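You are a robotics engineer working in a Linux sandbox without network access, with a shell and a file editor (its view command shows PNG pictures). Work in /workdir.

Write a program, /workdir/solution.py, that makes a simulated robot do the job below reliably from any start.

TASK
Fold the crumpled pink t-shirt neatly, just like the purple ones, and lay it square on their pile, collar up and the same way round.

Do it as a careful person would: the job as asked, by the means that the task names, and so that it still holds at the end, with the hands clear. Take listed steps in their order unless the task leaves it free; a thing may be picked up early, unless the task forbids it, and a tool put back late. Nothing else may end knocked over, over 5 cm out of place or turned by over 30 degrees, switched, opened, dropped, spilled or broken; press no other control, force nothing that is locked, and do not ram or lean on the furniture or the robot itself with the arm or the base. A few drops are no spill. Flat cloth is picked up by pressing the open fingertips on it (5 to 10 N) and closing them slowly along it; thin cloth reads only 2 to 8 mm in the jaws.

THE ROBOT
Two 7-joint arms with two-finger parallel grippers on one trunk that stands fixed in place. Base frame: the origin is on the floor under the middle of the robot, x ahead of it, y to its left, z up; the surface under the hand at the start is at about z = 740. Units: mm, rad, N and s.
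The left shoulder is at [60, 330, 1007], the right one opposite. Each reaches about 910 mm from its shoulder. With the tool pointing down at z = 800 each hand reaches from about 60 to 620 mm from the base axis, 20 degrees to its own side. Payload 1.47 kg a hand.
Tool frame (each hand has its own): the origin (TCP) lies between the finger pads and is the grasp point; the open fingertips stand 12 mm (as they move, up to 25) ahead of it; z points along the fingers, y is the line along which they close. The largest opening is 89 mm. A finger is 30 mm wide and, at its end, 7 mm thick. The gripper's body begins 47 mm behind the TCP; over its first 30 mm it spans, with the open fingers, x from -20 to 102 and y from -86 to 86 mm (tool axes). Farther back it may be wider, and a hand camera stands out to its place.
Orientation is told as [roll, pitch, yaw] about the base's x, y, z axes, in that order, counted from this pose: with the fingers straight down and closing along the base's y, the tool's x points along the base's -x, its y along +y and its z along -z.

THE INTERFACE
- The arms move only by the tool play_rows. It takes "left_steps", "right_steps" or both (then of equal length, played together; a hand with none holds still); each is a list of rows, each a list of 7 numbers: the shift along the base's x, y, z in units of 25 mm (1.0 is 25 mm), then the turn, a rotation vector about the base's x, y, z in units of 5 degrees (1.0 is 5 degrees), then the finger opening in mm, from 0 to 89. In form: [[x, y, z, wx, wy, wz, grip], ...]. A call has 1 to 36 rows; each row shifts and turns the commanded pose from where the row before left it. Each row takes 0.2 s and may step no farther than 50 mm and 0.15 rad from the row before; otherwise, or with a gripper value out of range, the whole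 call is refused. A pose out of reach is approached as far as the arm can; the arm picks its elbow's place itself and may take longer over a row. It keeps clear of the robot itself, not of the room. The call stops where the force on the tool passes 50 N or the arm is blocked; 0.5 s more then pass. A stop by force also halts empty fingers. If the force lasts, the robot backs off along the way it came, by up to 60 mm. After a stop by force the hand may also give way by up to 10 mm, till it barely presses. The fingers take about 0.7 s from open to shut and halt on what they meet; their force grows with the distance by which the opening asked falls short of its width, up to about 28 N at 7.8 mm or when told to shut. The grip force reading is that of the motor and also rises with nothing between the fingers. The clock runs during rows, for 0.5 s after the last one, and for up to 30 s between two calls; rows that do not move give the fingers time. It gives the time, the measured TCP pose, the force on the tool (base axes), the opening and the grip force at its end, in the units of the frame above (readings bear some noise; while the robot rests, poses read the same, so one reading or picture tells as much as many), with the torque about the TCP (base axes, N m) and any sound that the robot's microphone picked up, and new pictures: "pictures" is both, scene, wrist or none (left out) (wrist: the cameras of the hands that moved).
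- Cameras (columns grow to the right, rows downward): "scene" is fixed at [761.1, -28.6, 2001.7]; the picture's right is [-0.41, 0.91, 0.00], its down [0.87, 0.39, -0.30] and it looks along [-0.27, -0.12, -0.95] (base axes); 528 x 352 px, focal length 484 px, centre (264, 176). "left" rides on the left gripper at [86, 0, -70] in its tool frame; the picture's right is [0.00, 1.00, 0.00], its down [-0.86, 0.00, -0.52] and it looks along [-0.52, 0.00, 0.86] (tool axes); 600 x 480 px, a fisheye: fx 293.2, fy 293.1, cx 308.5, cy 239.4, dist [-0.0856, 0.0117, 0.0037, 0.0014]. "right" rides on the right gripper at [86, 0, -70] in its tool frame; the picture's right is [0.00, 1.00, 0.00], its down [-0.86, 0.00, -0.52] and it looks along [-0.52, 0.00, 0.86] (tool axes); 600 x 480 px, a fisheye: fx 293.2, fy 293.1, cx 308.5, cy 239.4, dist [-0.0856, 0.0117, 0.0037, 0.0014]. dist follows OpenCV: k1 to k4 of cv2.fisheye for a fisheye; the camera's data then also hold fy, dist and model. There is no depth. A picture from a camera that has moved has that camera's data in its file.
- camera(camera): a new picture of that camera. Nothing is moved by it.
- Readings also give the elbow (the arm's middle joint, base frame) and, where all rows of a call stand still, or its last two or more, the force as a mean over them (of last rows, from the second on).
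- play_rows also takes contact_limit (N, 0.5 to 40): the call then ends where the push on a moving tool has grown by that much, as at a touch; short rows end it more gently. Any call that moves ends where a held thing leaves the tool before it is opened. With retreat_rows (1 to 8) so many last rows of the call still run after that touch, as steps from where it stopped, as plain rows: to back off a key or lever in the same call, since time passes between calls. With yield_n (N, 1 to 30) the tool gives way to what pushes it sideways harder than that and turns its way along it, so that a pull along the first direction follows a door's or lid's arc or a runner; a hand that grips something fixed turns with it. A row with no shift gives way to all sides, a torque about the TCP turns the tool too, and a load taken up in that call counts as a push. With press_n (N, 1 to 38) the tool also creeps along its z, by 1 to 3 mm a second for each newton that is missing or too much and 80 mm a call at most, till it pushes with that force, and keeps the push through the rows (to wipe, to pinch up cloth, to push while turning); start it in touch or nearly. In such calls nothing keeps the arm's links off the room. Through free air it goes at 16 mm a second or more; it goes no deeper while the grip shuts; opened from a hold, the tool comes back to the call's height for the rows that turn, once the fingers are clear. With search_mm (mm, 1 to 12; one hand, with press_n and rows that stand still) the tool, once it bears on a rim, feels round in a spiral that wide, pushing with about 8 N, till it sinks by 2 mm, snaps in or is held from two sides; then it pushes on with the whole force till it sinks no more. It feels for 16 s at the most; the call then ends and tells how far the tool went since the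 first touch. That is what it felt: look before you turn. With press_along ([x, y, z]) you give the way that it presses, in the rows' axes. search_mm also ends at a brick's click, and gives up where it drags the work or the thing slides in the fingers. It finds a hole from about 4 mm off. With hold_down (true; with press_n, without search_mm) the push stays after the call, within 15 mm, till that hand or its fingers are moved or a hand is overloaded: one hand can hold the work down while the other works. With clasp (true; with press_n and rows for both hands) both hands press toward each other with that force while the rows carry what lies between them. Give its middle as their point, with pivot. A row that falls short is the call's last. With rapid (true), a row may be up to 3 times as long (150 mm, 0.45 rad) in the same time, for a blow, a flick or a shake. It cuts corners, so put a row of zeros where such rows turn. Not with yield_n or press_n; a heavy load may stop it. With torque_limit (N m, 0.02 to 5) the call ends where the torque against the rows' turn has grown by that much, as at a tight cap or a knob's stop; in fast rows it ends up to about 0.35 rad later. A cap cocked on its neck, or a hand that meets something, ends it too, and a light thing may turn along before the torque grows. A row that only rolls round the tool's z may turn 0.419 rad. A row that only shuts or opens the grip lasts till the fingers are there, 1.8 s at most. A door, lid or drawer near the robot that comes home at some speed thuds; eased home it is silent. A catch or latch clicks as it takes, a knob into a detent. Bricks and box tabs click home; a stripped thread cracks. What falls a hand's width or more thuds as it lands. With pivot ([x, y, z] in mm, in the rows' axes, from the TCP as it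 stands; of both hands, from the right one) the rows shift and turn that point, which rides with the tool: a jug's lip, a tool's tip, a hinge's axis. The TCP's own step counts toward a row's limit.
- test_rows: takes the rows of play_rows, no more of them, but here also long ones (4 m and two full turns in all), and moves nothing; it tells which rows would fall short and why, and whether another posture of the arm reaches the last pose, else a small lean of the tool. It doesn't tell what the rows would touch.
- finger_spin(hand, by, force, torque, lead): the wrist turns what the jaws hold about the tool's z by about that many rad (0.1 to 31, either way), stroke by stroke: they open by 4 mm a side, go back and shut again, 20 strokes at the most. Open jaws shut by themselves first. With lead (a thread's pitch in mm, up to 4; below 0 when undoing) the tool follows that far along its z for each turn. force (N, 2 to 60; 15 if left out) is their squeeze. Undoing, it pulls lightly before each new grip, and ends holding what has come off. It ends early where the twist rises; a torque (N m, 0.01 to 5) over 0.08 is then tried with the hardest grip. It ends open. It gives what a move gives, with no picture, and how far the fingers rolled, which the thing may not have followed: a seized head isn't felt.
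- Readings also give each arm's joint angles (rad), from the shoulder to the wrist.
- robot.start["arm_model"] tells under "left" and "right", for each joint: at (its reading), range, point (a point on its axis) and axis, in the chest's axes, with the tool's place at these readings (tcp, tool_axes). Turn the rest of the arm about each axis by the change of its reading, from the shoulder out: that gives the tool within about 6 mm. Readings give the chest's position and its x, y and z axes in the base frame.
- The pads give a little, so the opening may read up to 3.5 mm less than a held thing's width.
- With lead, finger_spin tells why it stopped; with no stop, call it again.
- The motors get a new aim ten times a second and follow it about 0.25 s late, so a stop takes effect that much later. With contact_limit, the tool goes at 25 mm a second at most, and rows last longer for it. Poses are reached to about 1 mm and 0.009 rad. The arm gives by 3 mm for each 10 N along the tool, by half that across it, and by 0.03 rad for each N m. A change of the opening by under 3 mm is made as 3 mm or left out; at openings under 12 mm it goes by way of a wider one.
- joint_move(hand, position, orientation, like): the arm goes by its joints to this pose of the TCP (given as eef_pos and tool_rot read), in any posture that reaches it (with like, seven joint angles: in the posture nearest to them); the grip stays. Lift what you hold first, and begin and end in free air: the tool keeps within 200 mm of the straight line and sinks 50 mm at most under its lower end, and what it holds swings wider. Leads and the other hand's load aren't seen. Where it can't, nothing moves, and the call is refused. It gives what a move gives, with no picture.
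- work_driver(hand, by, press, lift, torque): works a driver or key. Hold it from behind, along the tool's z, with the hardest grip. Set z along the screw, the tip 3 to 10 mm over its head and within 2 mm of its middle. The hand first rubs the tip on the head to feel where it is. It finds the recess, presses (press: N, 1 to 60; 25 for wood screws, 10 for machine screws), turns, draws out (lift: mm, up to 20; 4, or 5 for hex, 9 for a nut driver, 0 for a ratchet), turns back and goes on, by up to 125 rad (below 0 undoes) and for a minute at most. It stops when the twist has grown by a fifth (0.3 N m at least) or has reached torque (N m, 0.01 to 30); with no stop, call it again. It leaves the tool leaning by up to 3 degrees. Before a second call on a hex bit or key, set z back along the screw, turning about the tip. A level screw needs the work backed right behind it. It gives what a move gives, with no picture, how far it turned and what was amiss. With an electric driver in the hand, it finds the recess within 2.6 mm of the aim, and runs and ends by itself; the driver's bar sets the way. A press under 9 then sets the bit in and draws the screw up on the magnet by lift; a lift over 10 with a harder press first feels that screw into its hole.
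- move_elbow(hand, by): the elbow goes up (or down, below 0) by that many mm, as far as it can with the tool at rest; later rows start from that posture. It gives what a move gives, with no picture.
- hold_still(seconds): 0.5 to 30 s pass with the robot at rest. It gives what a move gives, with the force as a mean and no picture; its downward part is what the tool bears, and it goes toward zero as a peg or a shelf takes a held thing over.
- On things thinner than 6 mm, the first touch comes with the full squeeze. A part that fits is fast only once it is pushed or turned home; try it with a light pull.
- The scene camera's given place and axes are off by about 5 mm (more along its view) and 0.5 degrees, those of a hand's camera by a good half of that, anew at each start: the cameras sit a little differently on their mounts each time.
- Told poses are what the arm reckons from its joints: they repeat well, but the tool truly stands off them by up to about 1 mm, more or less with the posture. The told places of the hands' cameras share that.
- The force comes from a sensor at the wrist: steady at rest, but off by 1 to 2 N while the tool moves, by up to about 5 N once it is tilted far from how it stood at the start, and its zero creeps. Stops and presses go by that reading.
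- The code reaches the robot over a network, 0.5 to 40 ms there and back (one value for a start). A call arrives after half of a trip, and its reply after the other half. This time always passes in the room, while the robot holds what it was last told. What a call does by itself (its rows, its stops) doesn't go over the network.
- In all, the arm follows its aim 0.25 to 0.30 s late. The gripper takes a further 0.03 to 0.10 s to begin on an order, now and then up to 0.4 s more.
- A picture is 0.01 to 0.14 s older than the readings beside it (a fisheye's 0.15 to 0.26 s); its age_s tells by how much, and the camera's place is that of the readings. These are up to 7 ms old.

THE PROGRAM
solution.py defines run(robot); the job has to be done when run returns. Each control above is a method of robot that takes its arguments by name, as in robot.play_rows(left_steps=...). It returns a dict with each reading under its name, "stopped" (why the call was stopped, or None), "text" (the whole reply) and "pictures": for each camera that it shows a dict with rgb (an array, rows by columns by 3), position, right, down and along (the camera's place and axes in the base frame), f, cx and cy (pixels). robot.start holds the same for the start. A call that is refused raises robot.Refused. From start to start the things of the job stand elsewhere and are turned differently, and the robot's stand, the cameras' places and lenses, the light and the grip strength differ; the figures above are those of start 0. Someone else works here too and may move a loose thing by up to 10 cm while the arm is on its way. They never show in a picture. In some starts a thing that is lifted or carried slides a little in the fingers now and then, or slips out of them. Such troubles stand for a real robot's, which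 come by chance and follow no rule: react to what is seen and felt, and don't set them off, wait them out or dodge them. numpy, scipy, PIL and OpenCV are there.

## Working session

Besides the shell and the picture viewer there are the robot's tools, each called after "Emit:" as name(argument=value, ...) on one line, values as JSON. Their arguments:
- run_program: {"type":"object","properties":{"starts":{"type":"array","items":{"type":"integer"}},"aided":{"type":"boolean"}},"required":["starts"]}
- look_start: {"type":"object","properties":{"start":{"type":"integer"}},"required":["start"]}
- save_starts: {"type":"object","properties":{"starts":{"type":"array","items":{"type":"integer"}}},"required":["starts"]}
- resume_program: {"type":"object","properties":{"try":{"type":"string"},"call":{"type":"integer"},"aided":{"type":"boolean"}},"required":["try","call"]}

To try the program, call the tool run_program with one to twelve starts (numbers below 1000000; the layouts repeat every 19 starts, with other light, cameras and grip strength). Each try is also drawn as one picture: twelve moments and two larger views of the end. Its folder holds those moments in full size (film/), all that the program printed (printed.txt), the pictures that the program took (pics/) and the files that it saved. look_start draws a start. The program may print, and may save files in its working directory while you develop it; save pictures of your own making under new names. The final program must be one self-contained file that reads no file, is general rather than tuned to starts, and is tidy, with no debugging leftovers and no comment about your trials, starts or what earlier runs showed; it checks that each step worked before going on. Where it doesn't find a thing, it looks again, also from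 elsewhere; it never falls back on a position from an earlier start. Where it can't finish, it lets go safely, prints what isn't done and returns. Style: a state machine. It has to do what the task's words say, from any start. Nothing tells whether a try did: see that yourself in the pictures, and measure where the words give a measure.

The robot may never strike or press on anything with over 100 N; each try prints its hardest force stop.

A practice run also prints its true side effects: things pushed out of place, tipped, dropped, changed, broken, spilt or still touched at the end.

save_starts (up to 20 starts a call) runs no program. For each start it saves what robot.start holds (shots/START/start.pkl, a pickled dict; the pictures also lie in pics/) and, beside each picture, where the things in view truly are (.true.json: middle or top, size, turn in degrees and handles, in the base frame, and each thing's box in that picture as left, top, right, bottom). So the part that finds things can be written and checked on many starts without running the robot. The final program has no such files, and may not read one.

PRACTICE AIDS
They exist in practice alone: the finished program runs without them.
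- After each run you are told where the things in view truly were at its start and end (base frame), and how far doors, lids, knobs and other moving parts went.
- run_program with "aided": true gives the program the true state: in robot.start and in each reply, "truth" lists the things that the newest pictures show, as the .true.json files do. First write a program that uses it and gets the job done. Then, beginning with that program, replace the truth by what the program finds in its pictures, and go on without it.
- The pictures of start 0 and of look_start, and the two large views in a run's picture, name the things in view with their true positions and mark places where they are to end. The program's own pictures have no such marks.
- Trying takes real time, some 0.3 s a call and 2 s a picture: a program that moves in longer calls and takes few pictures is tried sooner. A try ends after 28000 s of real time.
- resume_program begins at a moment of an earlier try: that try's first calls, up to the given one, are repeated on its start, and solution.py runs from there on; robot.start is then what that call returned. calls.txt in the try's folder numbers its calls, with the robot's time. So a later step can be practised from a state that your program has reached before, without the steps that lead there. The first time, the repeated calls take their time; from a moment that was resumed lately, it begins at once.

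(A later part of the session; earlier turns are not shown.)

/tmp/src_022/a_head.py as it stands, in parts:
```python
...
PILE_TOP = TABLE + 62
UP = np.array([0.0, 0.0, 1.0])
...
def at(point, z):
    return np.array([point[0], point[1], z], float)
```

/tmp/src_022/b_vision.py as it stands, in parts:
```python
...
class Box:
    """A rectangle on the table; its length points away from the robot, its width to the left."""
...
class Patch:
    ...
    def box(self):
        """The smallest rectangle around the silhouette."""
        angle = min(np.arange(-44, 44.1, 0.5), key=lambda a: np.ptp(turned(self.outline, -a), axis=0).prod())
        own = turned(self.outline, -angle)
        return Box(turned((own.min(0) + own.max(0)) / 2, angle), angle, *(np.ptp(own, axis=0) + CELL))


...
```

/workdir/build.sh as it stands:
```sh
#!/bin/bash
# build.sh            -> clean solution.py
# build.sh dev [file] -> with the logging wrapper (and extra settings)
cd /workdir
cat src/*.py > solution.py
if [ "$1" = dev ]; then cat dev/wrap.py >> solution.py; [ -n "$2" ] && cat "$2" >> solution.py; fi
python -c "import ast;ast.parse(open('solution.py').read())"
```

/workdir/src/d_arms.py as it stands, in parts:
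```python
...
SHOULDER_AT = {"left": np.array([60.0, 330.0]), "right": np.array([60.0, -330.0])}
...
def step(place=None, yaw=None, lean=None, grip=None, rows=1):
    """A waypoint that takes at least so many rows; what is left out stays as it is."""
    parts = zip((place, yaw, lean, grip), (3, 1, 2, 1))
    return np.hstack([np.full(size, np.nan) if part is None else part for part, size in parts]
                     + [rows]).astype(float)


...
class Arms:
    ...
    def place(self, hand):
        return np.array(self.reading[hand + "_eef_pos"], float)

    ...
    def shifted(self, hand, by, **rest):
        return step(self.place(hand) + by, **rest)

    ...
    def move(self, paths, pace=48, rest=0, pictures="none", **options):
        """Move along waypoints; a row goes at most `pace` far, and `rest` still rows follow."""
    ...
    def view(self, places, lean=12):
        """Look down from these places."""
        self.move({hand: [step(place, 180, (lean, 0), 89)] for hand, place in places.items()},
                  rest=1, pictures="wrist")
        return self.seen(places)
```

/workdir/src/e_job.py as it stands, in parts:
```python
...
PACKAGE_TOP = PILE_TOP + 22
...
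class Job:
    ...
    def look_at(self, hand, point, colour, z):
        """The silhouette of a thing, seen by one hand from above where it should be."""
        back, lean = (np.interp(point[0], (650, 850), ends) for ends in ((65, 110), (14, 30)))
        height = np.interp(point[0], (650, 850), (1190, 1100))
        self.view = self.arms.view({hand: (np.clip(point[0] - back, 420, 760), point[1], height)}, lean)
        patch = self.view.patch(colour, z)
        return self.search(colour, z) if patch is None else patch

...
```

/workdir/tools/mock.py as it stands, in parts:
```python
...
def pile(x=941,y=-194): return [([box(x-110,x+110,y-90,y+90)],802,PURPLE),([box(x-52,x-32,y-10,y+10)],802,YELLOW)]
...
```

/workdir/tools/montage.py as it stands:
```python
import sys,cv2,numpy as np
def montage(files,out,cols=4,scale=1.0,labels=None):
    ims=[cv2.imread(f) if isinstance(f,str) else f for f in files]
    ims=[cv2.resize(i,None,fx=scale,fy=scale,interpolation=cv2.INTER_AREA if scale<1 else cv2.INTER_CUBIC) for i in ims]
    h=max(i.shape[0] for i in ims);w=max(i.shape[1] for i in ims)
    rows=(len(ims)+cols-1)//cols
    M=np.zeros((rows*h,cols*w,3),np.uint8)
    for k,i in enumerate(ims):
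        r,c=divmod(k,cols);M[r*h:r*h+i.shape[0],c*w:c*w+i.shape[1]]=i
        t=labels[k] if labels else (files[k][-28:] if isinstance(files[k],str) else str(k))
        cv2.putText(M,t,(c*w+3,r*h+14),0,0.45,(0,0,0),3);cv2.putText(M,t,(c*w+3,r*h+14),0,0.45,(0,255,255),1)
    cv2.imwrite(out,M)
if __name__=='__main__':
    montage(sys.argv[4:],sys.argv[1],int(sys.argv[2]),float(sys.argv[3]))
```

```bash
cd /workdir; cut -c1-330 runs/027_start14/log.txt
```

```text
#1 t=187.1 n=5 dt=2.4 real=4 PIC L[492,138,1220,180,12,0] F[0.5,-0.1,-0.3] w88.8 e[86,316,1303] q[0.4,-0.1,0.0,1.4,-0.1,1.6,0.4] R[493,-142,1220,180,12,0] F[0.5,-0.1,0.1] w88.8 e[89,-319,1303] q[0.6,-0.1,-0.2,1.4,-0.1,1.6,0.5]
    T [[718, 50, 756], [760, -70, 751], [451, 37, 752], [454, -32, 768]] neck [347.0, -12.0, 742.0] open 0.54 top 775.0 corners [[361, 84, 745], [359, -100, 750], [760, -70, 751], [767, 78, 754]]
== turn_hem_back
   box [555.  -2.] 0.0 428 206 fill 0.89
#2 t=191.8 n=16 dt=4.7 real=4  L[629,178,1021,302,0,0] F[-0.2,0.0,-0.2] w88.8 e[214,280,1257] q[0.4,0.4,-0.1,1.4,0.1,1.4,2.4] R[630,-181,1020,58,0,0] F[0.4,0.1,0.1] w88.8 e[211,-262,1254] q[0.5,0.4,-0.4,1.4,0.2,1.4,2.3]
#3 t=193.5 n=5 dt=1.7 real=5 PIC L[747,102,895,302,10,-16] F[0.0,-0.1,0.1] w37.6 e[297,265,1175] q[0.3,0.8,-0.0,1.2,0.3,1.0,2.2] R[739,-96,898,58,8,14] F[1.2,0.4,0.3] w38.0 e[290,-239,1172] q[0.4,0.8,-0.2,1.1,0.4,1.0,2.2]
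    T [[718, 50, 756], [760, -70, 751], [451, 37, 752], [454, -32, 768]] neck [347.0, -12.0, 742.0] open 0.54 top 775.0 corners [[361, 84, 745], [359, -100, 750], [760, -70, 751], [767, 78, 754]]
    P [([941.0, -244.0, 792.0], -90.0), ([947.0, -250.0, 771.0], -89.0), ([950.0, -246.0, 750.0], -91.0)]
   border [768.  67.] out 32 along 3.2 shift [1.2 4.1]
   border [758. -67.] out -32 along 3.3 shift [ 3.2 -1.1]
#4 t=195.6 n=3 dt=2.1 real=8  L[758,64,779,302,10,-16] F[-0.1,0.3,-0.1] w37.6 e[325,242,1110] q[0.3,1.0,-0.0,1.1,0.3,0.8,2.2] R[752,-62,779,58,9,13] F[0.7,0.0,-0.2] w38.0 e[318,-220,1106] q[0.4,1.1,-0.2,1.0,0.5,0.9,2.2]
#5 t=197.7 n=4 dt=2.1 real=15  L[760,62,772,302,10,-16] F[-1.9,-0.5,7.4] w2.8 e[327,242,1104] q[0.3,1.1,-0.0,1.1,0.3,0.8,2.2] R[752,-60,771,58,9,14] F[-0.9,0.4,7.6] w4.4 e[320,-219,1101] q[0.4,1.1,-0.2,1.0,0.5,0.9,2.2]
#6 t=203.3 n=21 dt=5.6 real=40  L[347,63,777,248,0,-15] F[-0.2,0.1,0.4] w2.4 e[121,282,1294] q[0.5,0.1,0.2,2.6,0.6,0.3,1.4] R[347,-67,777,112,0,15] F[1.0,0.1,0.2] w4.0 e[117,-280,1295] q[0.7,0.1,0.1,2.6,0.7,0.3,1.3]
#7 t=205.0 n=6 dt=1.7 real=11  L[347,64,894,248,0,-15] F[-0.1,0.0,0.0] w27.6 e[31,332,1303] q[0.5,-0.3,0.2,2.6,0.4,0.7,1.6] R[347,-67,894,112,0,15] F[0.7,0.4,0.1] w28.4 e[37,-343,1303] q[0.6,-0.3,0.0,2.6,0.3,0.7,1.6]
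#8 t=207.6 n=10 dt=2.6 real=7 PIC L[493,139,1220,180,12,0] F[0.1,0.0,-0.2] w88.8 e[88,315,1303] q[0.4,-0.1,0.1,1.4,-0.1,1.6,0.4] R[493,-142,1221,180,12,0] F[0.7,-0.1,-0.1] w88.8 e[89,-318,1303] q[0.6,-0.1,-0.1,1.4,-0.1,1.6,0.5]
    T [[355, 82, 742], [326, -74, 747], [455, 39, 752], [457, -34, 761]] neck [353.0, -12.0, 742.0] open 0.31 top 786.0 corners [[319, -81, 753], [535, -98, 760], [540, 101, 755], [358, 110, 750]]
   box [437.7   3.2] -2.5 223 221 fill 0.88
== draw_pile
#9 t=209.1 n=4 dt=1.5 real=2  L[476,308,1220,180,0,0] F[0.4,-0.3,-0.2] w88.8 e[91,331,1303] q[0.2,-0.1,-0.2,1.4,-0.0,1.8,0.1]
#10 t=211.4 n=8 dt=2.3 real=4 PIC R[760,-243,1100,180,30,0] F[0.5,0.0,0.4] w88.8 e[223,-285,1252] q[0.4,0.4,-0.3,1.3,0.1,0.9,0.1]
    T [[355, 82, 742], [326, -74, 747], [455, 39, 752], [457, -34, 761]] neck [353.0, -12.0, 742.0] open 0.31 top 786.0 corners [[319, -81, 753], [535, -98, 760], [540, 101, 755], [358, 110, 750]]
    P [([941.0, -244.0, 792.0], -90.0), ([947.0, -250.0, 771.0], -89.0), ([950.0, -246.0, 750.0], -91.0)]
   box [ 935.4 -242.8] 1.0 221 181 fill 0.91
#11 t=213.7 n=8 dt=2.3 real=3  R[885,-242,830,181,55,0] F[0.6,-0.1,0.5] w70.4 e[339,-267,1090] q[0.3,1.1,-0.2,1.2,0.1,-0.1,0.1]
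#12 t=220.3 n=30 dt=6.6 real=20  R[635,-4,820,180,41,0] F[3.3,-2.3,9.7] w71.2 e[150,-101,1174] q[1.3,0.8,-0.8,1.9,0.5,0.1,0.4]
#13 t=221.2 n=2 dt=0.9 real=3  R[630,-2,871,180,40,0] F[0.5,0.5,-0.1] w70.4 e[132,-116,1201] q[1.4,0.7,-0.9,2.0,0.4,0.2,0.4]
#14 t=224.2 n=8 dt=3.0 real=5  L[492,250,1120,180,0,0] F[0.2,-0.1,-0.4] w88.8 e[79,329,1304] q[0.3,-0.1,-0.1,1.7,-0.0,1.5,0.2] R[493,-251,1121,180,0,0] F[0.4,0.0,0.3] w70.4 e[73,-274,1299] q[2.2,0.2,-2.2,1.7,0.2,1.5,0.0]
#15 t=228.2 n=0 dt=4.0 real=4  R[493,-251,1120,180,0,0] F[0.3,0.1,0.2] w70.4 e[78,-324,1304] q[0.1,-0.1,0.1,1.7,0.0,1.5,0.2]
#16 t=229.4 n=3 dt=1.2 real=1  L[478,309,1219,180,0,0] F[-0.2,0.4,-0.5] w88.8 e[89,332,1303] q[0.2,-0.1,-0.2,1.4,-0.0,1.8,0.1]
#17 t=231.5 n=7 dt=2.1 real=4 PIC R[609,-2,1176,180,17,0] F[0.9,0.1,0.2] w88.8 e[229,-228,1230] q[0.5,0.6,0.3,0.8,-0.3,1.6,0.6]
    T [[355, 82, 742], [326, -74, 747], [455, 39, 752], [457, -34, 761]] neck [353.0, -12.0, 742.0] open 0.31 top 786.0 corners [[319, -81, 753], [535, -98, 760], [540, 101, 755], [358, 110, 750]]
    P [([684.0, -13.0, 792.0], -94.0), ([687.0, -23.0, 771.0], -93.0), ([693.0, -19.0, 750.0], -95.0)]
   box [681.1 -11.8] -2.5 224 181 fill 0.91
== lay_hem_on_pile
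#18 t=233.3 n=5 dt=1.8 real=5 PIC L[492,139,1220,180,12,0] F[0.5,-0.2,-0.8] w88.8 e[88,314,1303] q[0.4,-0.1,0.1,1.4,-0.1,1.6,0.4] R[492,-142,1220,180,12,0] F[0.7,-0.2,0.3] w88.8 e[85,-313,1303] q[0.2,-0.1,0.2,1.4,-0.1,1.6,0.4]
    T [[355, 82, 742], [326, -74, 747], [455, 39, 752], [457, -34, 761]] neck [353.0, -12.0, 742.0] open 0.31 top 786.0 corners [[319, -81, 753], [535, -98, 760], [540, 101, 755], [358, 110, 750]]
#19 t=235.7 n=8 dt=2.4 real=3  L[450,173,1020,235,0,0] F[-0.2,0.1,-0.7] w88.8 e[53,326,1305] q[0.3,-0.2,0.1,2.1,0.0,1.2,1.3] R[450,-186,1019,120,0,0] F[0.6,0.1,0.4] w88.8 e[47,-321,1304] q[0.1,-0.2,0.2,2.1,0.0,1.2,1.4]
#20 t=237.3 n=5 dt=1.6 real=5 PIC L[359,98,897,235,-9,-13] F[-0.6,-0.2,0.0] w38.4 e[52,325,1305] q[0.4,-0.2,0.1,2.5,0.4,0.9,1.2] R[337,-97,898,119,-8,14] F[0.6,0.2,0.1] w38.0 e[25,-326,1303] q[0.3,-0.3,0.3,2.5,0.4,0.9,1.3]
    T [[355, 82, 742], [326, -74, 747], [455, 39, 752], [457, -34, 761]] neck [353.0, -12.0, 742.0] open 0.31 top 786.0 corners [[319, -81, 753], [535, -98, 760], [540, 101, 755], [358, 110, 750]]
    P [([684.0, -13.0, 792.0], -94.0), ([687.0, -23.0, 771.0], -93.0), ([693.0, -19.0, 750.0], -95.0)]
   border [340.  69.] out 146 along 4.7 shift [-2.5  4.5]
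   border [320. -67.] out -150 along 7.7 shift [-5.2 -6.4]
#21 t=238.6 n=3 dt=1.3 real=3  L[349,66,777,236,-9,-13] F[-0.3,0.2,0.5] w38.4 e[138,281,1290] q[0.4,0.1,0.2,2.5,0.5,0.5,1.2] R[327,-67,778,120,-8,14] F[0.7,0.3,0.6] w38.0 e[123,-288,1295] q[0.3,0.1,0.3,2.6,0.6,0.5,1.2]
#22 t=240.5 n=4 dt=1.9 real=15  L[350,64,772,236,-9,-13] F[-1.3,0.1,8.1] w3.2 e[142,279,1289] q[0.4,0.2,0.2,2.5,0.5,0.5,1.2] R[328,-66,770,120,-8,14] F[0.4,0.7,8.4] w2.0 e[130,-285,1293] q[0.3,0.1,0.4,2.6,0.6,0.4,1.2]
#23 t=244.6 n=17 dt=4.1 real=35  L[733,55,836,290,9,-15] F[-0.4,-0.1,0.1] w3.2 e[303,243,1156] q[0.3,0.9,-0.0,1.2,0.3,0.8,2.1] R[727,-83,836,65,5,15] F[0.3,0.4,-0.3] w2.0 e[308,-263,1157] q[0.3,0.9,0.1,1.2,0.2,0.9,2.2]
#24 t=247.1 n=6 dt=2.5 real=14  L[733,54,951,290,9,-15] F[0.0,0.0,-0.1] w28.4 e[290,248,1178] q[0.3,0.8,-0.0,1.0,0.2,1.1,2.2] R[727,-83,953,65,5,15] F[0.6,0.4,-0.2] w28.0 e[295,-265,1178] q[0.3,0.8,0.1,1.0,0.2,1.2,2.2]
== fold_collar_over
#25 t=251.7 n=16 dt=4.6 real=8 PIC L[494,140,1222,180,12,0] F[0.3,0.2,-0.7] w88.8 e[89,313,1303] q[0.3,-0.1,0.1,1.4,-0.1,1.6,0.4] R[493,-142,1220,180,12,0] F[0.7,0.1,0.4] w88.8 e[86,-312,1303] q[0.2,-0.1,0.2,1.4,-0.1,1.6,0.4]
    T [[721, 61, 822], [714, -84, 814], [469, 44, 752], [471, -30, 763]] neck [367.0, -10.0, 742.0] open 0.51 top 830.0 corners [[380, -97, 748], [739, -96, 813], [752, 73, 816], [379, 90, 745]]
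hem 178.87420282893598 sides -104.65094000536565 114.7034748689897
#26 t=254.0 n=8 dt=2.3 real=2  L[450,173,1020,236,0,0] F[-0.2,-0.2,-0.4] w88.8 e[53,325,1305] q[0.2,-0.2,0.1,2.1,0.0,1.2,1.3] R[450,-187,1021,120,0,0] F[0.4,0.1,0.3] w88.8 e[46,-320,1304] q[0.1,-0.2,0.2,2.1,0.0,1.2,1.4]
#27 t=255.6 n=5 dt=1.6 real=3 PIC L[405,111,898,235,-9,-13] F[-0.7,-0.2,0.2] w30.0 e[86,315,1303] q[0.3,-0.1,0.1,2.3,0.3,1.0,1.2] R[402,-117,897,119,-8,14] F[0.5,0.4,0.4] w30.4 e[75,-315,1304] q[0.2,-0.1,0.2,2.4,0.4,0.9,1.2]
    T [[721, 61, 822], [714, -84, 814], [469, 44, 752], [471, -30, 763]] neck [367.0, -10.0, 742.0] open 0.51 top 830.0 corners [[380, -97, 748], [739, -96, 813], [752, 73, 816], [379, 90, 745]]
    P [([687.0, -23.0, 771.0], -93.0), ([693.0, -19.0, 750.0], -95.0)]
   border [386.  83.] out 146 along 7.2 shift [-5.3  5. ]
   border [384. -87.] out -150 along 9.4 shift [-8.3 -4.4]
#28 t=256.8 n=3 dt=1.2 real=3  L[390,82,778,235,-9,-13] F[-0.7,0.2,-0.3] w30.0 e[158,283,1284] q[0.4,0.2,0.2,2.4,0.5,0.6,1.1] R[384,-86,777,119,-8,14] F[0.4,0.7,0.2] w30.4 e[154,-289,1286] q[0.3,0.2,0.3,2.5,0.5,0.5,1.2]
#29 t=258.6 n=4 dt=1.8 real=14  L[391,81,770,235,-9,-13] F[0.5,-1.5,6.9] w2.4 e[164,280,1282] q[0.4,0.2,0.2,2.4,0.5,0.5,1.1] R[387,-85,771,120,-7,14] F[0.3,1.0,7.5] w2.4 e[160,-287,1284] q[0.3,0.2,0.3,2.5,0.5,0.5,1.2]
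#30 t=263.4 n=21 dt=4.8 real=48  L[769,71,845,290,16,-15] F[-0.7,-0.8,0.4] w2.4 e[310,249,1147] q[0.3,0.9,0.0,1.2,0.2,0.7,2.1] R[762,-102,845,65,12,16] F[0.9,0.4,0.2] w2.4 e[313,-270,1152] q[0.2,0.9,0.1,1.2,0.2,0.8,2.1]
#31 t=266.0 n=6 dt=2.6 real=15  L[769,70,962,290,16,-15] F[0.1,0.0,-0.4] w28.4 e[297,253,1170] q[0.3,0.8,-0.0,1.0,0.2,1.0,2.1] R[761,-102,963,65,12,16] F[1.1,0.4,-0.1] w27.6 e[300,-272,1173] q[0.2,0.8,0.1,1.0,0.2,1.1,2.2]
== check_stack
#32 t=269.5 n=14 dt=3.5 real=3  L[477,309,1221,180,0,0] F[-0.4,-0.2,-0.1] w28.4 e[90,328,1303] q[0.0,-0.1,0.0,1.4,0.0,1.8,0.1]
#33 t=273.2 n=16 dt=3.7 real=5 PIC R[609,-12,1176,180,17,0] F[0.7,0.0,0.0] w88.8 e[223,-237,1238] q[0.4,0.5,0.3,0.8,-0.3,1.6,0.6]
    T [[731, 64, 810], [720, -87, 806], [690, 18, 826], [669, 41, 818]] neck [789.0, -22.0, 804.0] open 0.31 top 842.0 corners [[583, -110, 815], [780, -102, 809], [787, 65, 810], [591, 111, 807]]
    P [([693.0, -19.0, 750.0], -95.0)]
   box [684.9  -4.9] -3.5 224 225 fill 0.86
package Box(centre=array([684.9029481 ,  -4.88707366]), angle=np.float64(-3.5), length=np.float64(224.2330750606161), width=np.float64(225.46009776742846)) pile Box(centre=array([681.13415053, -11.83121337]), angle=np.float64(-2.5), length=np.float64(223.86754859026132), width=np.float64(181.39248601108105)) True
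== push_pile_back
#34 t=276.1 n=7 dt=2.9 real=3  R[479,-311,1219,180,0,0] F[0.4,0.0,0.4] w88.8 e[92,-328,1303] q[-0.0,-0.1,0.1,1.4,0.0,1.8,0.0]
#35 t=281.0 n=18 dt=4.9 real=5  L[687,129,760,268,-1,-24] F[-0.7,0.0,0.3] w88.4 e[314,291,1156] q[0.1,0.9,0.1,1.4,0.5,0.9,1.4]
#36 t=286.0 n=18 dt=5.0 real=41  L[680,-129,773,271,16,-24] F[-0.2,-0.1,-0.1] w88.4 e[285,166,1113] q[0.6,1.0,-0.0,1.2,0.4,0.5,1.9]
#37 t=287.5 n=5 dt=1.5 real=3  L[682,-76,940,271,16,-24] F[-0.1,-0.1,-1.0] w88.4 e[249,209,1203] q[0.6,0.7,-0.1,1.3,0.4,0.7,1.9]
#38 t=291.3 n=12 dt=3.8 real=3  L[479,307,1221,180,0,0] F[-0.4,-0.2,-0.2] w88.4 e[94,331,1303] q[0.3,-0.1,-0.2,1.4,-0.0,1.8,0.1]
#39 t=293.6 n=5 dt=2.3 real=4 PIC R[608,-244,1177,180,16,0] F[0.7,0.0,0.3] w88.8 e[135,-319,1295] q[0.1,0.1,0.1,1.4,-0.1,1.3,0.2]
    T [[731, -160, 811], [751, -313, 806], [699, -214, 826], [674, -196, 818]] neck [806.0, -235.0, 804.0] open 0.32 top 840.0 corners [[584, -142, 810], [620, -361, 813], [812, -316, 809], [785, -148, 809]]
    P [([711.0, -222.0, 750.0], -80.0)]
   box [ 698.2 -238.2] 8.0 223 223 fill 0.87
#40 t=296.6 n=11 dt=3.0 real=3  R[533,-248,759,181,24,0] F[0.6,-0.1,0.4] w88.8 e[214,-314,1261] q[0.2,0.4,-0.1,2.4,-1.4,-0.0,1.4]
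#41 t=300.8 n=18 dt=4.2 real=37  R[781,-245,772,181,24,2] F[-1.2,0.1,2.9] w90.4 e[324,-364,1141] q[-0.2,0.9,0.4,1.4,-0.7,0.5,0.5]
    STOPPED stopped in row 18 (right hand): the force on the tool passed its limit at 50 N (the readings are from after the stop); the commanded pose is now the measured one
Trouble: stopped in row 18 (right hand): the force on the tool passed its limit at 50 N (the readings are from after the stop); the commanded pose is now the measured one
== let_go
dev stop
END t 300.8 real 418 edge 316 collar 327.5 cy -1.2
```

View /workdir/runs/027_start14/film.png

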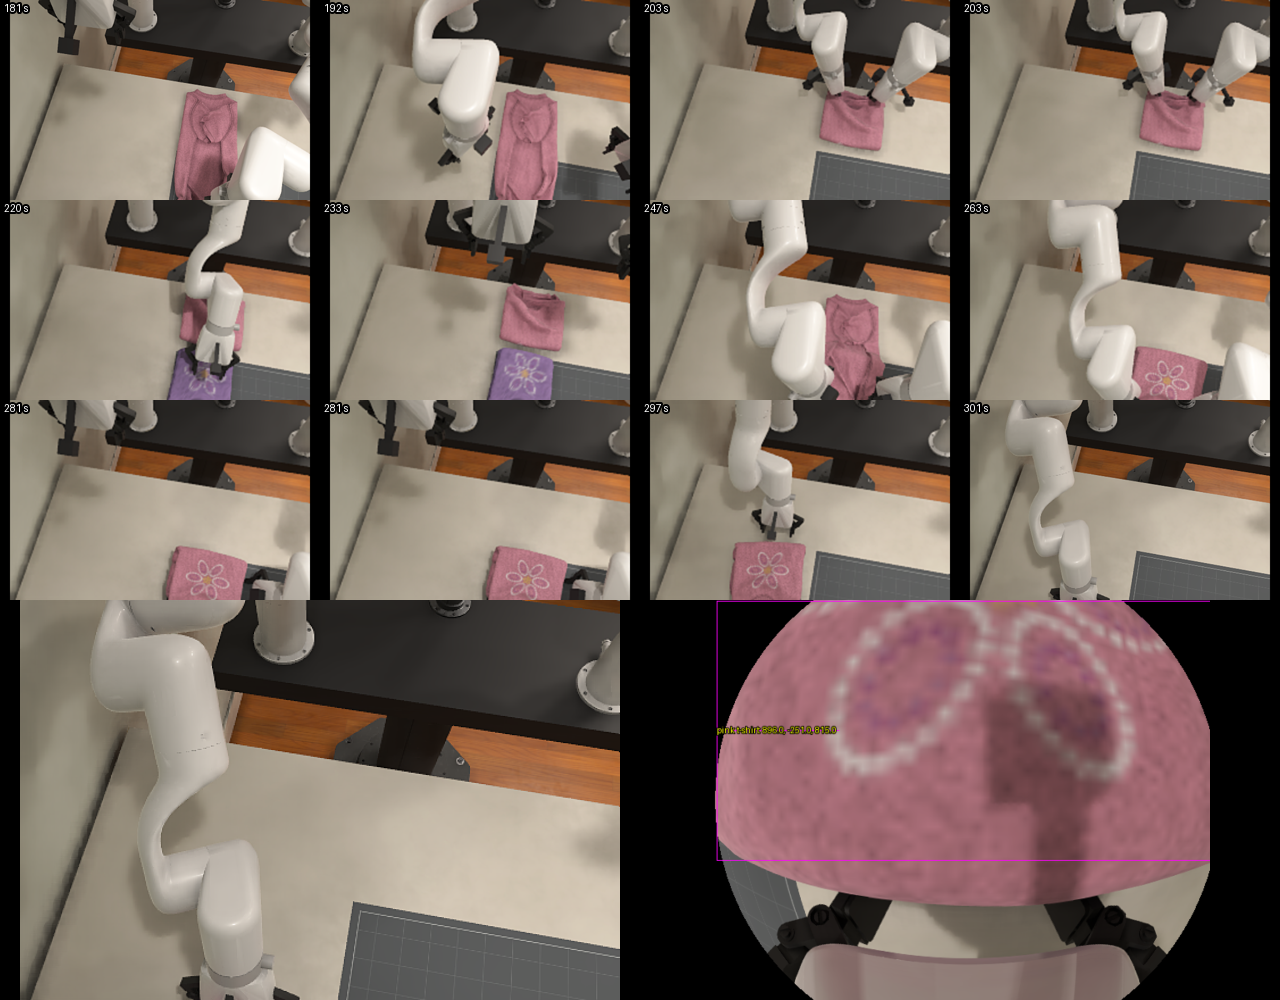

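```bash
cd /workdir; cat tools/stages.py; ls runs/027_start14/pics | head -40; XR=280,900 YR=-400,200 RES=1.0 COLS=3 python tools/stages.py 027 14 0 -6
```

```text
"""stages.py RUN starts first_state [n]: top views of the overhead looks from a state on"""
import sys,glob,os,re,json; sys.path.insert(0,'/workdir/tools')
import geo,numpy as np,cv2
from montage import montage
run=sys.argv[1];starts=sys.argv[2].split(',');skip=int(sys.argv[3]);n=int(sys.argv[4])
xr=eval(os.environ.get('XR','(220,800)'));yr=eval(os.environ.get('YR','(-230,300)'));res=float(os.environ.get('RES',2));z=float(os.environ.get('Z',750))
ims=[];lab=[]
for s in starts:
    r=glob.glob(f'/workdir/runs/{run}_start{s}*')[0] if not os.path.isdir(f'/workdir/runs/{run}_start{s}') else f'/workdir/runs/{run}_start{s}'
    row=[];seen=set()
    for f in sorted(glob.glob(r+'/pics/*.png')):
        if 'scene' in f: continue
        c=geo.load_pic(f);k=int(os.path.basename(f)[:3])
        if k>=skip and c['position'][2]>1100 and k not in seen:
            seen.add(k);row.append((f'{s} {k}',geo.topview(c,z=z,xr=xr,yr=yr,res=res,grid=True)))
    row=row[:n] if n>0 else row[n:]
    row+=[('',np.zeros((8,8,3),np.uint8))]*(abs(n)-len(row))
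    ims+=[i for _,i in row];lab+=[l for l,_ in row]
montage(ims,'/workdir/view/m.png',int(os.environ.get('COLS',abs(n))),1,lab)
108_left.json
108_left.png
109_left.json
109_left.png
109_right.json
109_right.png
112_left.json
112_left.png
112_right.json
112_right.png
118_left.json
118_left.png
118_right.json
118_right.png
120_right.json
120_right.png
128_right.json
128_right.png
129_left.json
129_left.png
129_right.json
129_right.png
132_left.json
132_left.png
132_right.json
132_right.png
138_left.json
138_left.png
138_right.json
138_right.png
140_left.json
140_left.png
140_right.json
140_right.png
147_right.json
147_right.png
154_right.json
154_right.png
```

View /workdir/view/m.png

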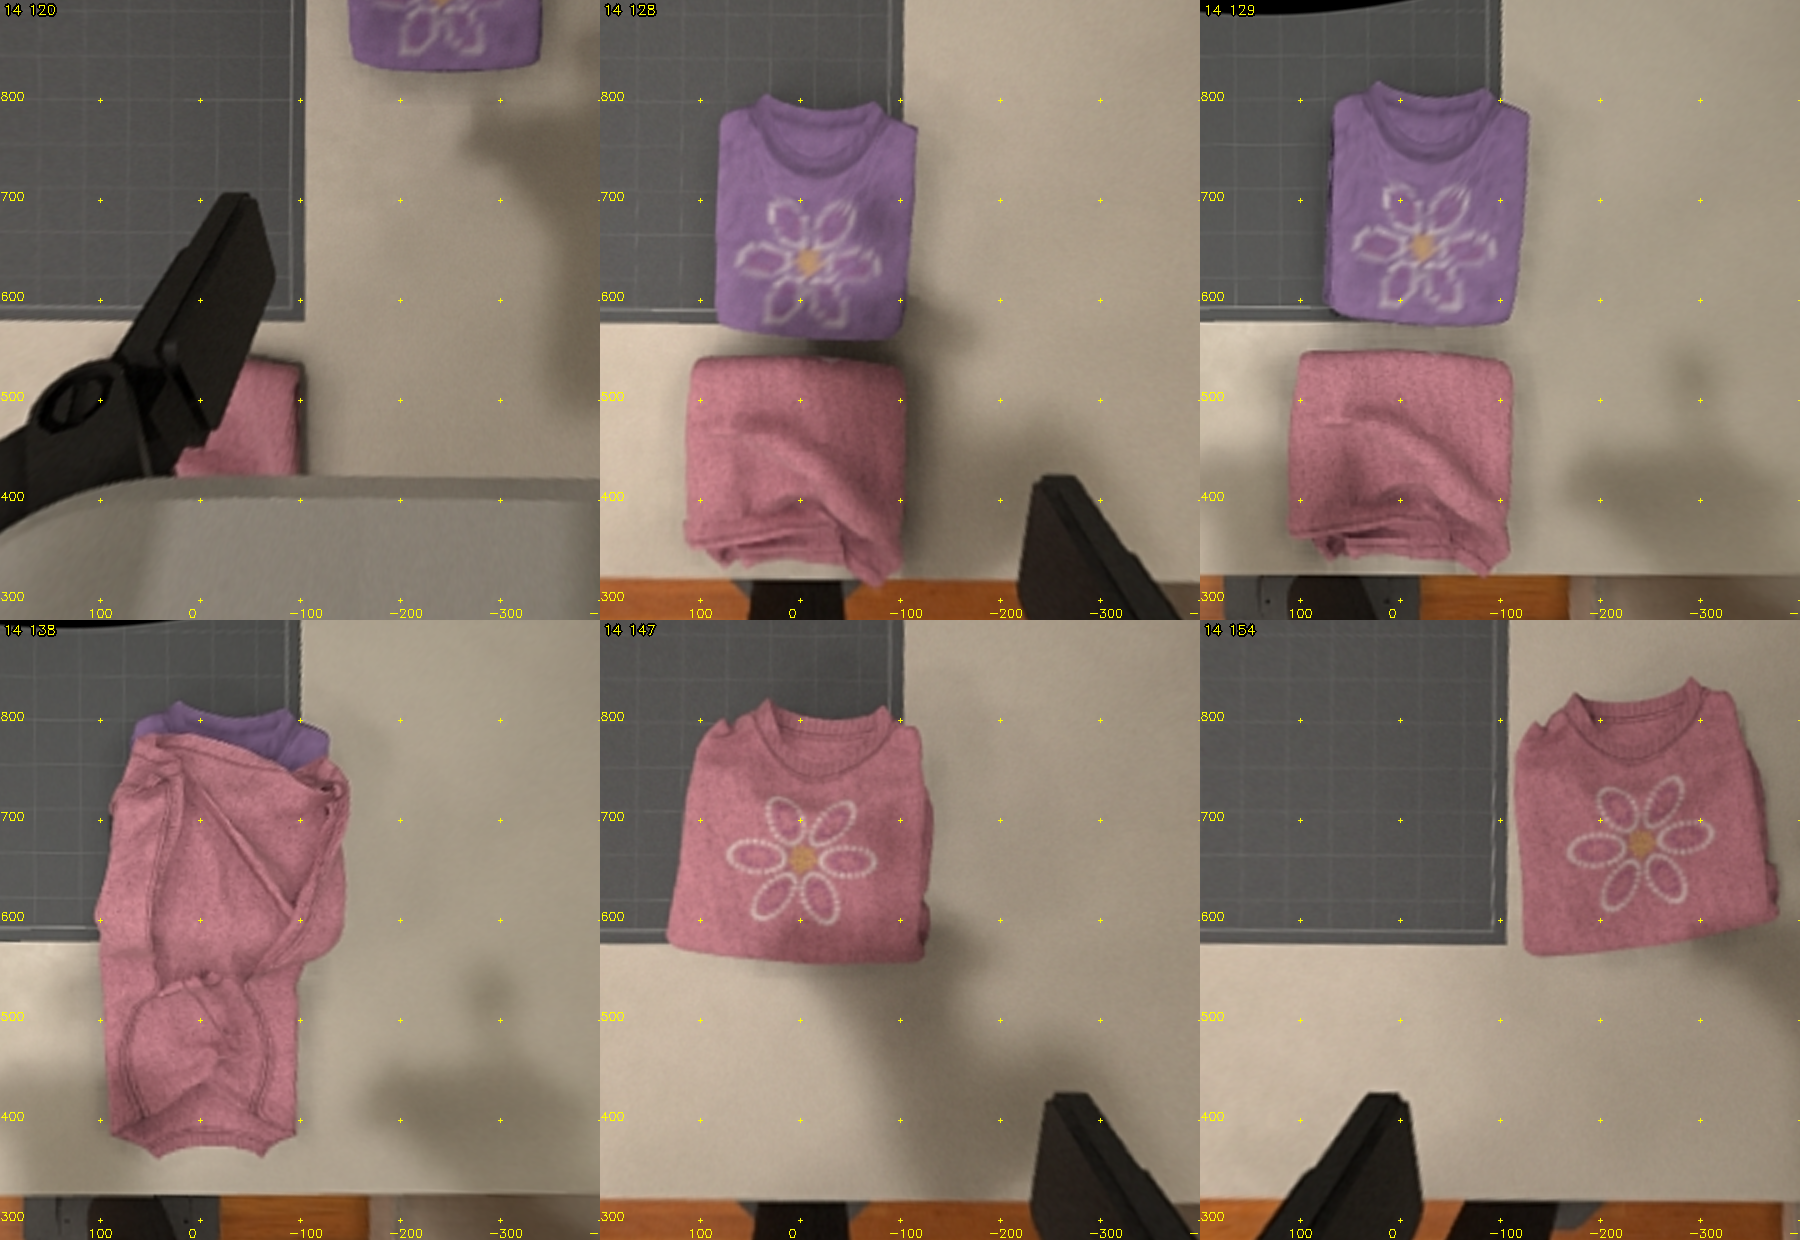

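```bash
cd /workdir; tail -14 runs/027_start14/calls.txt | cut -c1-200; sed -n 285,296p src/e_job.py
cat > /tmp/j2.py <<'E'
def FIRST(job):
    job.edge=316;job.collar_x=327.5;job.centre_y=-1.2
    job.home=Box(np.array([935.4,-242.8]),1.0,221,181)
    job.pile=Box(np.array([681.1,-11.8]),-2.5,221,181)
    def back():
        arms=job.arms;pile=job.pile;goal=job.home;z=PILE_TOP+34
        spot = min(0, 885 - max(pile.centre[0], goal.centre[0]))
        start, end = pile.place(spot), goal.place(spot)
        leans = [(np.interp(np.linalg.norm(place - SHOULDER_AT["right"]), (680, 830), (30, 55)), 0) for place in (start, end)]
        arms.move({"right": [step(at(start, PILE_TOP + 140), 180 + pile.angle, leans[0], 80),
                             step(at(start, PILE_TOP + 65))]})
        arms.move({"right": [step(at(start, z),rows=3)]},rest=1)
        arms.move({"right": [step(rows=6)]},press_n=9, press_along=[0, 0, -1],pictures='both')
        z=arms.place('right')[2]
        arms.move({"right": [step(rows=1), step(at(start + (end - start) / 30, z), rows=2),
                             step(at(start + (end - start) / 4, z), rows=6),
                             step(at(end, z), 180 + goal.angle, leans[1], rows=4)]},
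                  pace=16, press_n=9, press_along=[0, 0, -1],pictures='wrist')
        arms.move({"right": [arms.shifted("right", 80 * UP)]})
        job.look_at("right", goal.centre, "pink", PACKAGE_TOP).box()
        arms.view({"right":(700,-400,900)},50)
        arms.view({"right":(640,-240,850)},55)
    return back
STOP_AT=('take_off','let_go')
E
./build.sh dev /tmp/j2.py
```

```text
108 256.8 s play_rows
109 258.6 s play_rows
110 263.4 s play_rows
111 266.0 s play_rows
112 269.5 s play_rows
113 273.2 s play_rows
114 276.1 s play_rows
115 281.0 s play_rows
116 286.0 s play_rows
117 287.5 s play_rows
118 291.3 s play_rows
119 293.6 s play_rows
120 296.6 s play_rows
121 300.8 s play_rows
                                         band=20 if part == "sleeve" else 6)})
            beyond = (self.arms.place(hand)[:2] - middle) @ outward - FOLDED_WIDTH / 2
            self.fold_over([hand], -outward * max(2 * beyond + (-14 if part == "sleeve" else 8), 30),
                           20 if part == "sleeve" else 12)
            self.shirt = self.look_at(hand, middle, "pink", TABLE + 10)

    def fold_right_side(self):
        self.park("left")
        self.fold_side("right")
        return self.fold_left_side

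    def fold_left_side(self):
```

Emit:
resume_program(try="027_start14", call=113, aided=true)

```text
start 14: the program ran to its end; ended at 293 s after 9 calls; force stops 0; side effects: none; picture: runs/028_start14/film.png
truly, at the start (base frame, mm): pink t-shirt middle [671.0, -324.0, 772.0], its own corners (two of the hem, then the upper outer ends) [[665.0, -374.0, 741.0], [654.0, -309.0, 741.0], [638.0, -244.0, 741.0], [721.0, -380.0, 741.0]], the middle of its top edge [660.0, -282.0, 779.0], 18% lying open
truly, at the end (base frame, mm): pink t-shirt middle [925.0, -220.0, 815.0], its own corners (two of the hem, then the upper outer ends) [[977.0, -149.0, 811.0], [978.0, -302.0, 808.0], [941.0, -199.0, 827.0], [920.0, -179.0, 818.0]], the middle of its top edge [1040.0, -232.0, 804.0], 31% lying open; folded purple t-shirt middle [934.0, -229.0, 792.0], turned -90.0 degrees; folded purple t-shirt middle [939.0, -235.0, 771.0], turned -89.0 degrees; folded purple t-shirt middle [943.0, -231.0, 750.0], turned -92.0 degrees
```

```bash
cd /workdir; cut -c1-300 runs/028_start14/log.txt; ls runs/028_start14/pics
python - <<'E'
import cv2,glob,sys
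sys.path.insert(0,'tools')
from montage import montage
fs=sorted(glob.glob('runs/028_start14/pics/*.png'))
fs=[f for f in fs if 'left' not in f][-6:]
montage([cv2.imread(f) for f in fs],'view/m.png',3,1,[f.split('/')[-1] for f in fs])
E
```

```text
#1 t=276.0 n=7 dt=2.8 real=3  R[632,-10,868,177,30,0] F[0.7,-0.1,0.2] w79.6 e[226,-246,1239] q[0.4,0.5,0.1,1.8,-0.7,0.5,1.2]
#2 t=278.1 n=4 dt=2.1 real=13  R[630,-10,836,177,30,0] F[0.9,-0.1,0.5] w80.0 e[235,-238,1229] q[0.5,0.6,0.1,1.8,-0.8,0.4,1.3]
#3 t=279.9 n=6 dt=1.8 real=16 PIC R[631,-10,829,177,30,-1] F[0.1,-1.3,8.2] w81.2 e[238,-234,1226] q[0.5,0.6,0.1,1.8,-0.8,0.4,1.3]
    T [[731, 63, 811], [720, -87, 806], [688, 18, 825], [668, 41, 816]] neck [789.0, -22.0, 804.0] open 0.31 top 843.0 corners [[584, -107, 821], [779, -101, 811], [786, 66, 810], [591, 110, 812]]
    P [([684.0, -13.0, 792.0], -94.0), ([687.0, -23.0, 771.0], -93.0), ([693.0, -19.0, 750.0], -95.0)]
#4 t=285.7 n=26 dt=5.8 real=67 PIC R[884,-239,827,181,55,1] F[-2.9,1.9,9.3] w82.0 e[345,-297,1087] q[0.2,1.1,-0.2,1.1,-0.9,-0.1,1.1]
    T [[977, -149, 810], [977, -302, 808], [942, -199, 827], [920, -180, 817]] neck [1040.0, -232.0, 804.0] open 0.3 top 845.0 corners [[838, -121, 821], [847, -330, 819], [1038, -312, 808], [1032, -143, 809]]
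    P [([934.0, -229.0, 792.0], -90.0), ([939.0, -235.0, 771.0], -89.0), ([943.0, -231.0, 750.0], -92.0)]
#5 t=286.8 n=2 dt=1.1 real=10  R[884,-244,898,181,55,0] F[0.9,-0.1,0.6] w79.6 e[330,-316,1132] q[0.1,1.0,-0.0,1.2,-0.9,0.0,0.9]
    STOPPED stopped in row 2 (right hand): the held thing left the tool; the commanded pose is now the measured one
#6 t=287.7 n=1 dt=0.9 real=2  R[884,-239,907,181,55,1] F[0.8,0.0,0.4] w79.6 e[328,-317,1135] q[0.1,0.9,-0.0,1.2,-0.9,0.0,0.9]
#7 t=289.6 n=6 dt=1.9 real=4 PIC R[759,-242,1101,180,30,0] F[0.6,-0.1,-0.1] w87.2 e[232,-344,1250] q[-0.2,0.5,0.5,1.3,-0.4,0.9,0.3]
    T [[977, -149, 811], [978, -302, 808], [941, -199, 827], [920, -179, 818]] neck [1040.0, -232.0, 804.0] open 0.31 top 842.0 corners [[833, -118, 819], [846, -334, 814], [1038, -312, 808], [1032, -143, 809]]
    P [([934.0, -229.0, 792.0], -90.0), ([939.0, -235.0, 771.0], -89.0), ([943.0, -231.0, 750.0], -92.0)]
   box [ 932. -224.] 1.5 215 215 fill 0.89
#8 t=291.8 n=7 dt=2.2 real=4 PIC R[701,-400,899,180,50,0] F[0.9,0.2,0.5] w87.2 e[224,-373,1252] q[-0.3,0.4,0.0,2.2,-0.5,-0.3,0.4]
    T [[977, -149, 811], [978, -302, 808], [941, -199, 827], [920, -179, 818]] neck [1040.0, -232.0, 804.0] open 0.31 top 842.0 corners [[833, -118, 819], [846, -334, 814], [1038, -312, 808], [1032, -143, 809]]
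    P [([934.0, -229.0, 792.0], -90.0), ([939.0, -235.0, 771.0], -89.0), ([943.0, -231.0, 750.0], -92.0)]
#9 t=293.4 n=5 dt=1.6 real=3 PIC R[640,-240,850,180,55,0] F[0.7,-0.5,0.7] w87.2 e[227,-245,1239] q[0.6,0.5,-0.3,2.4,0.2,-0.7,0.1]
    T [[977, -149, 811], [978, -302, 808], [941, -199, 827], [920, -179, 818]] neck [1040.0, -232.0, 804.0] open 0.31 top 842.0 corners [[833, -118, 819], [846, -334, 814], [1038, -312, 808], [1032, -143, 809]]
    P [([934.0, -229.0, 792.0], -90.0), ([939.0, -235.0, 771.0], -89.0), ([943.0, -231.0, 750.0], -92.0)]
END t 293.4 real 122 edge 316 collar 327.5 cy -1.2
148_right.json
148_right.png
152_right.json
152_right.png
152_scene.json
152_scene.png
153_right.json
153_right.png
156_right.json
156_right.png
157_right.json
157_right.png
158_right.json
158_right.png
```

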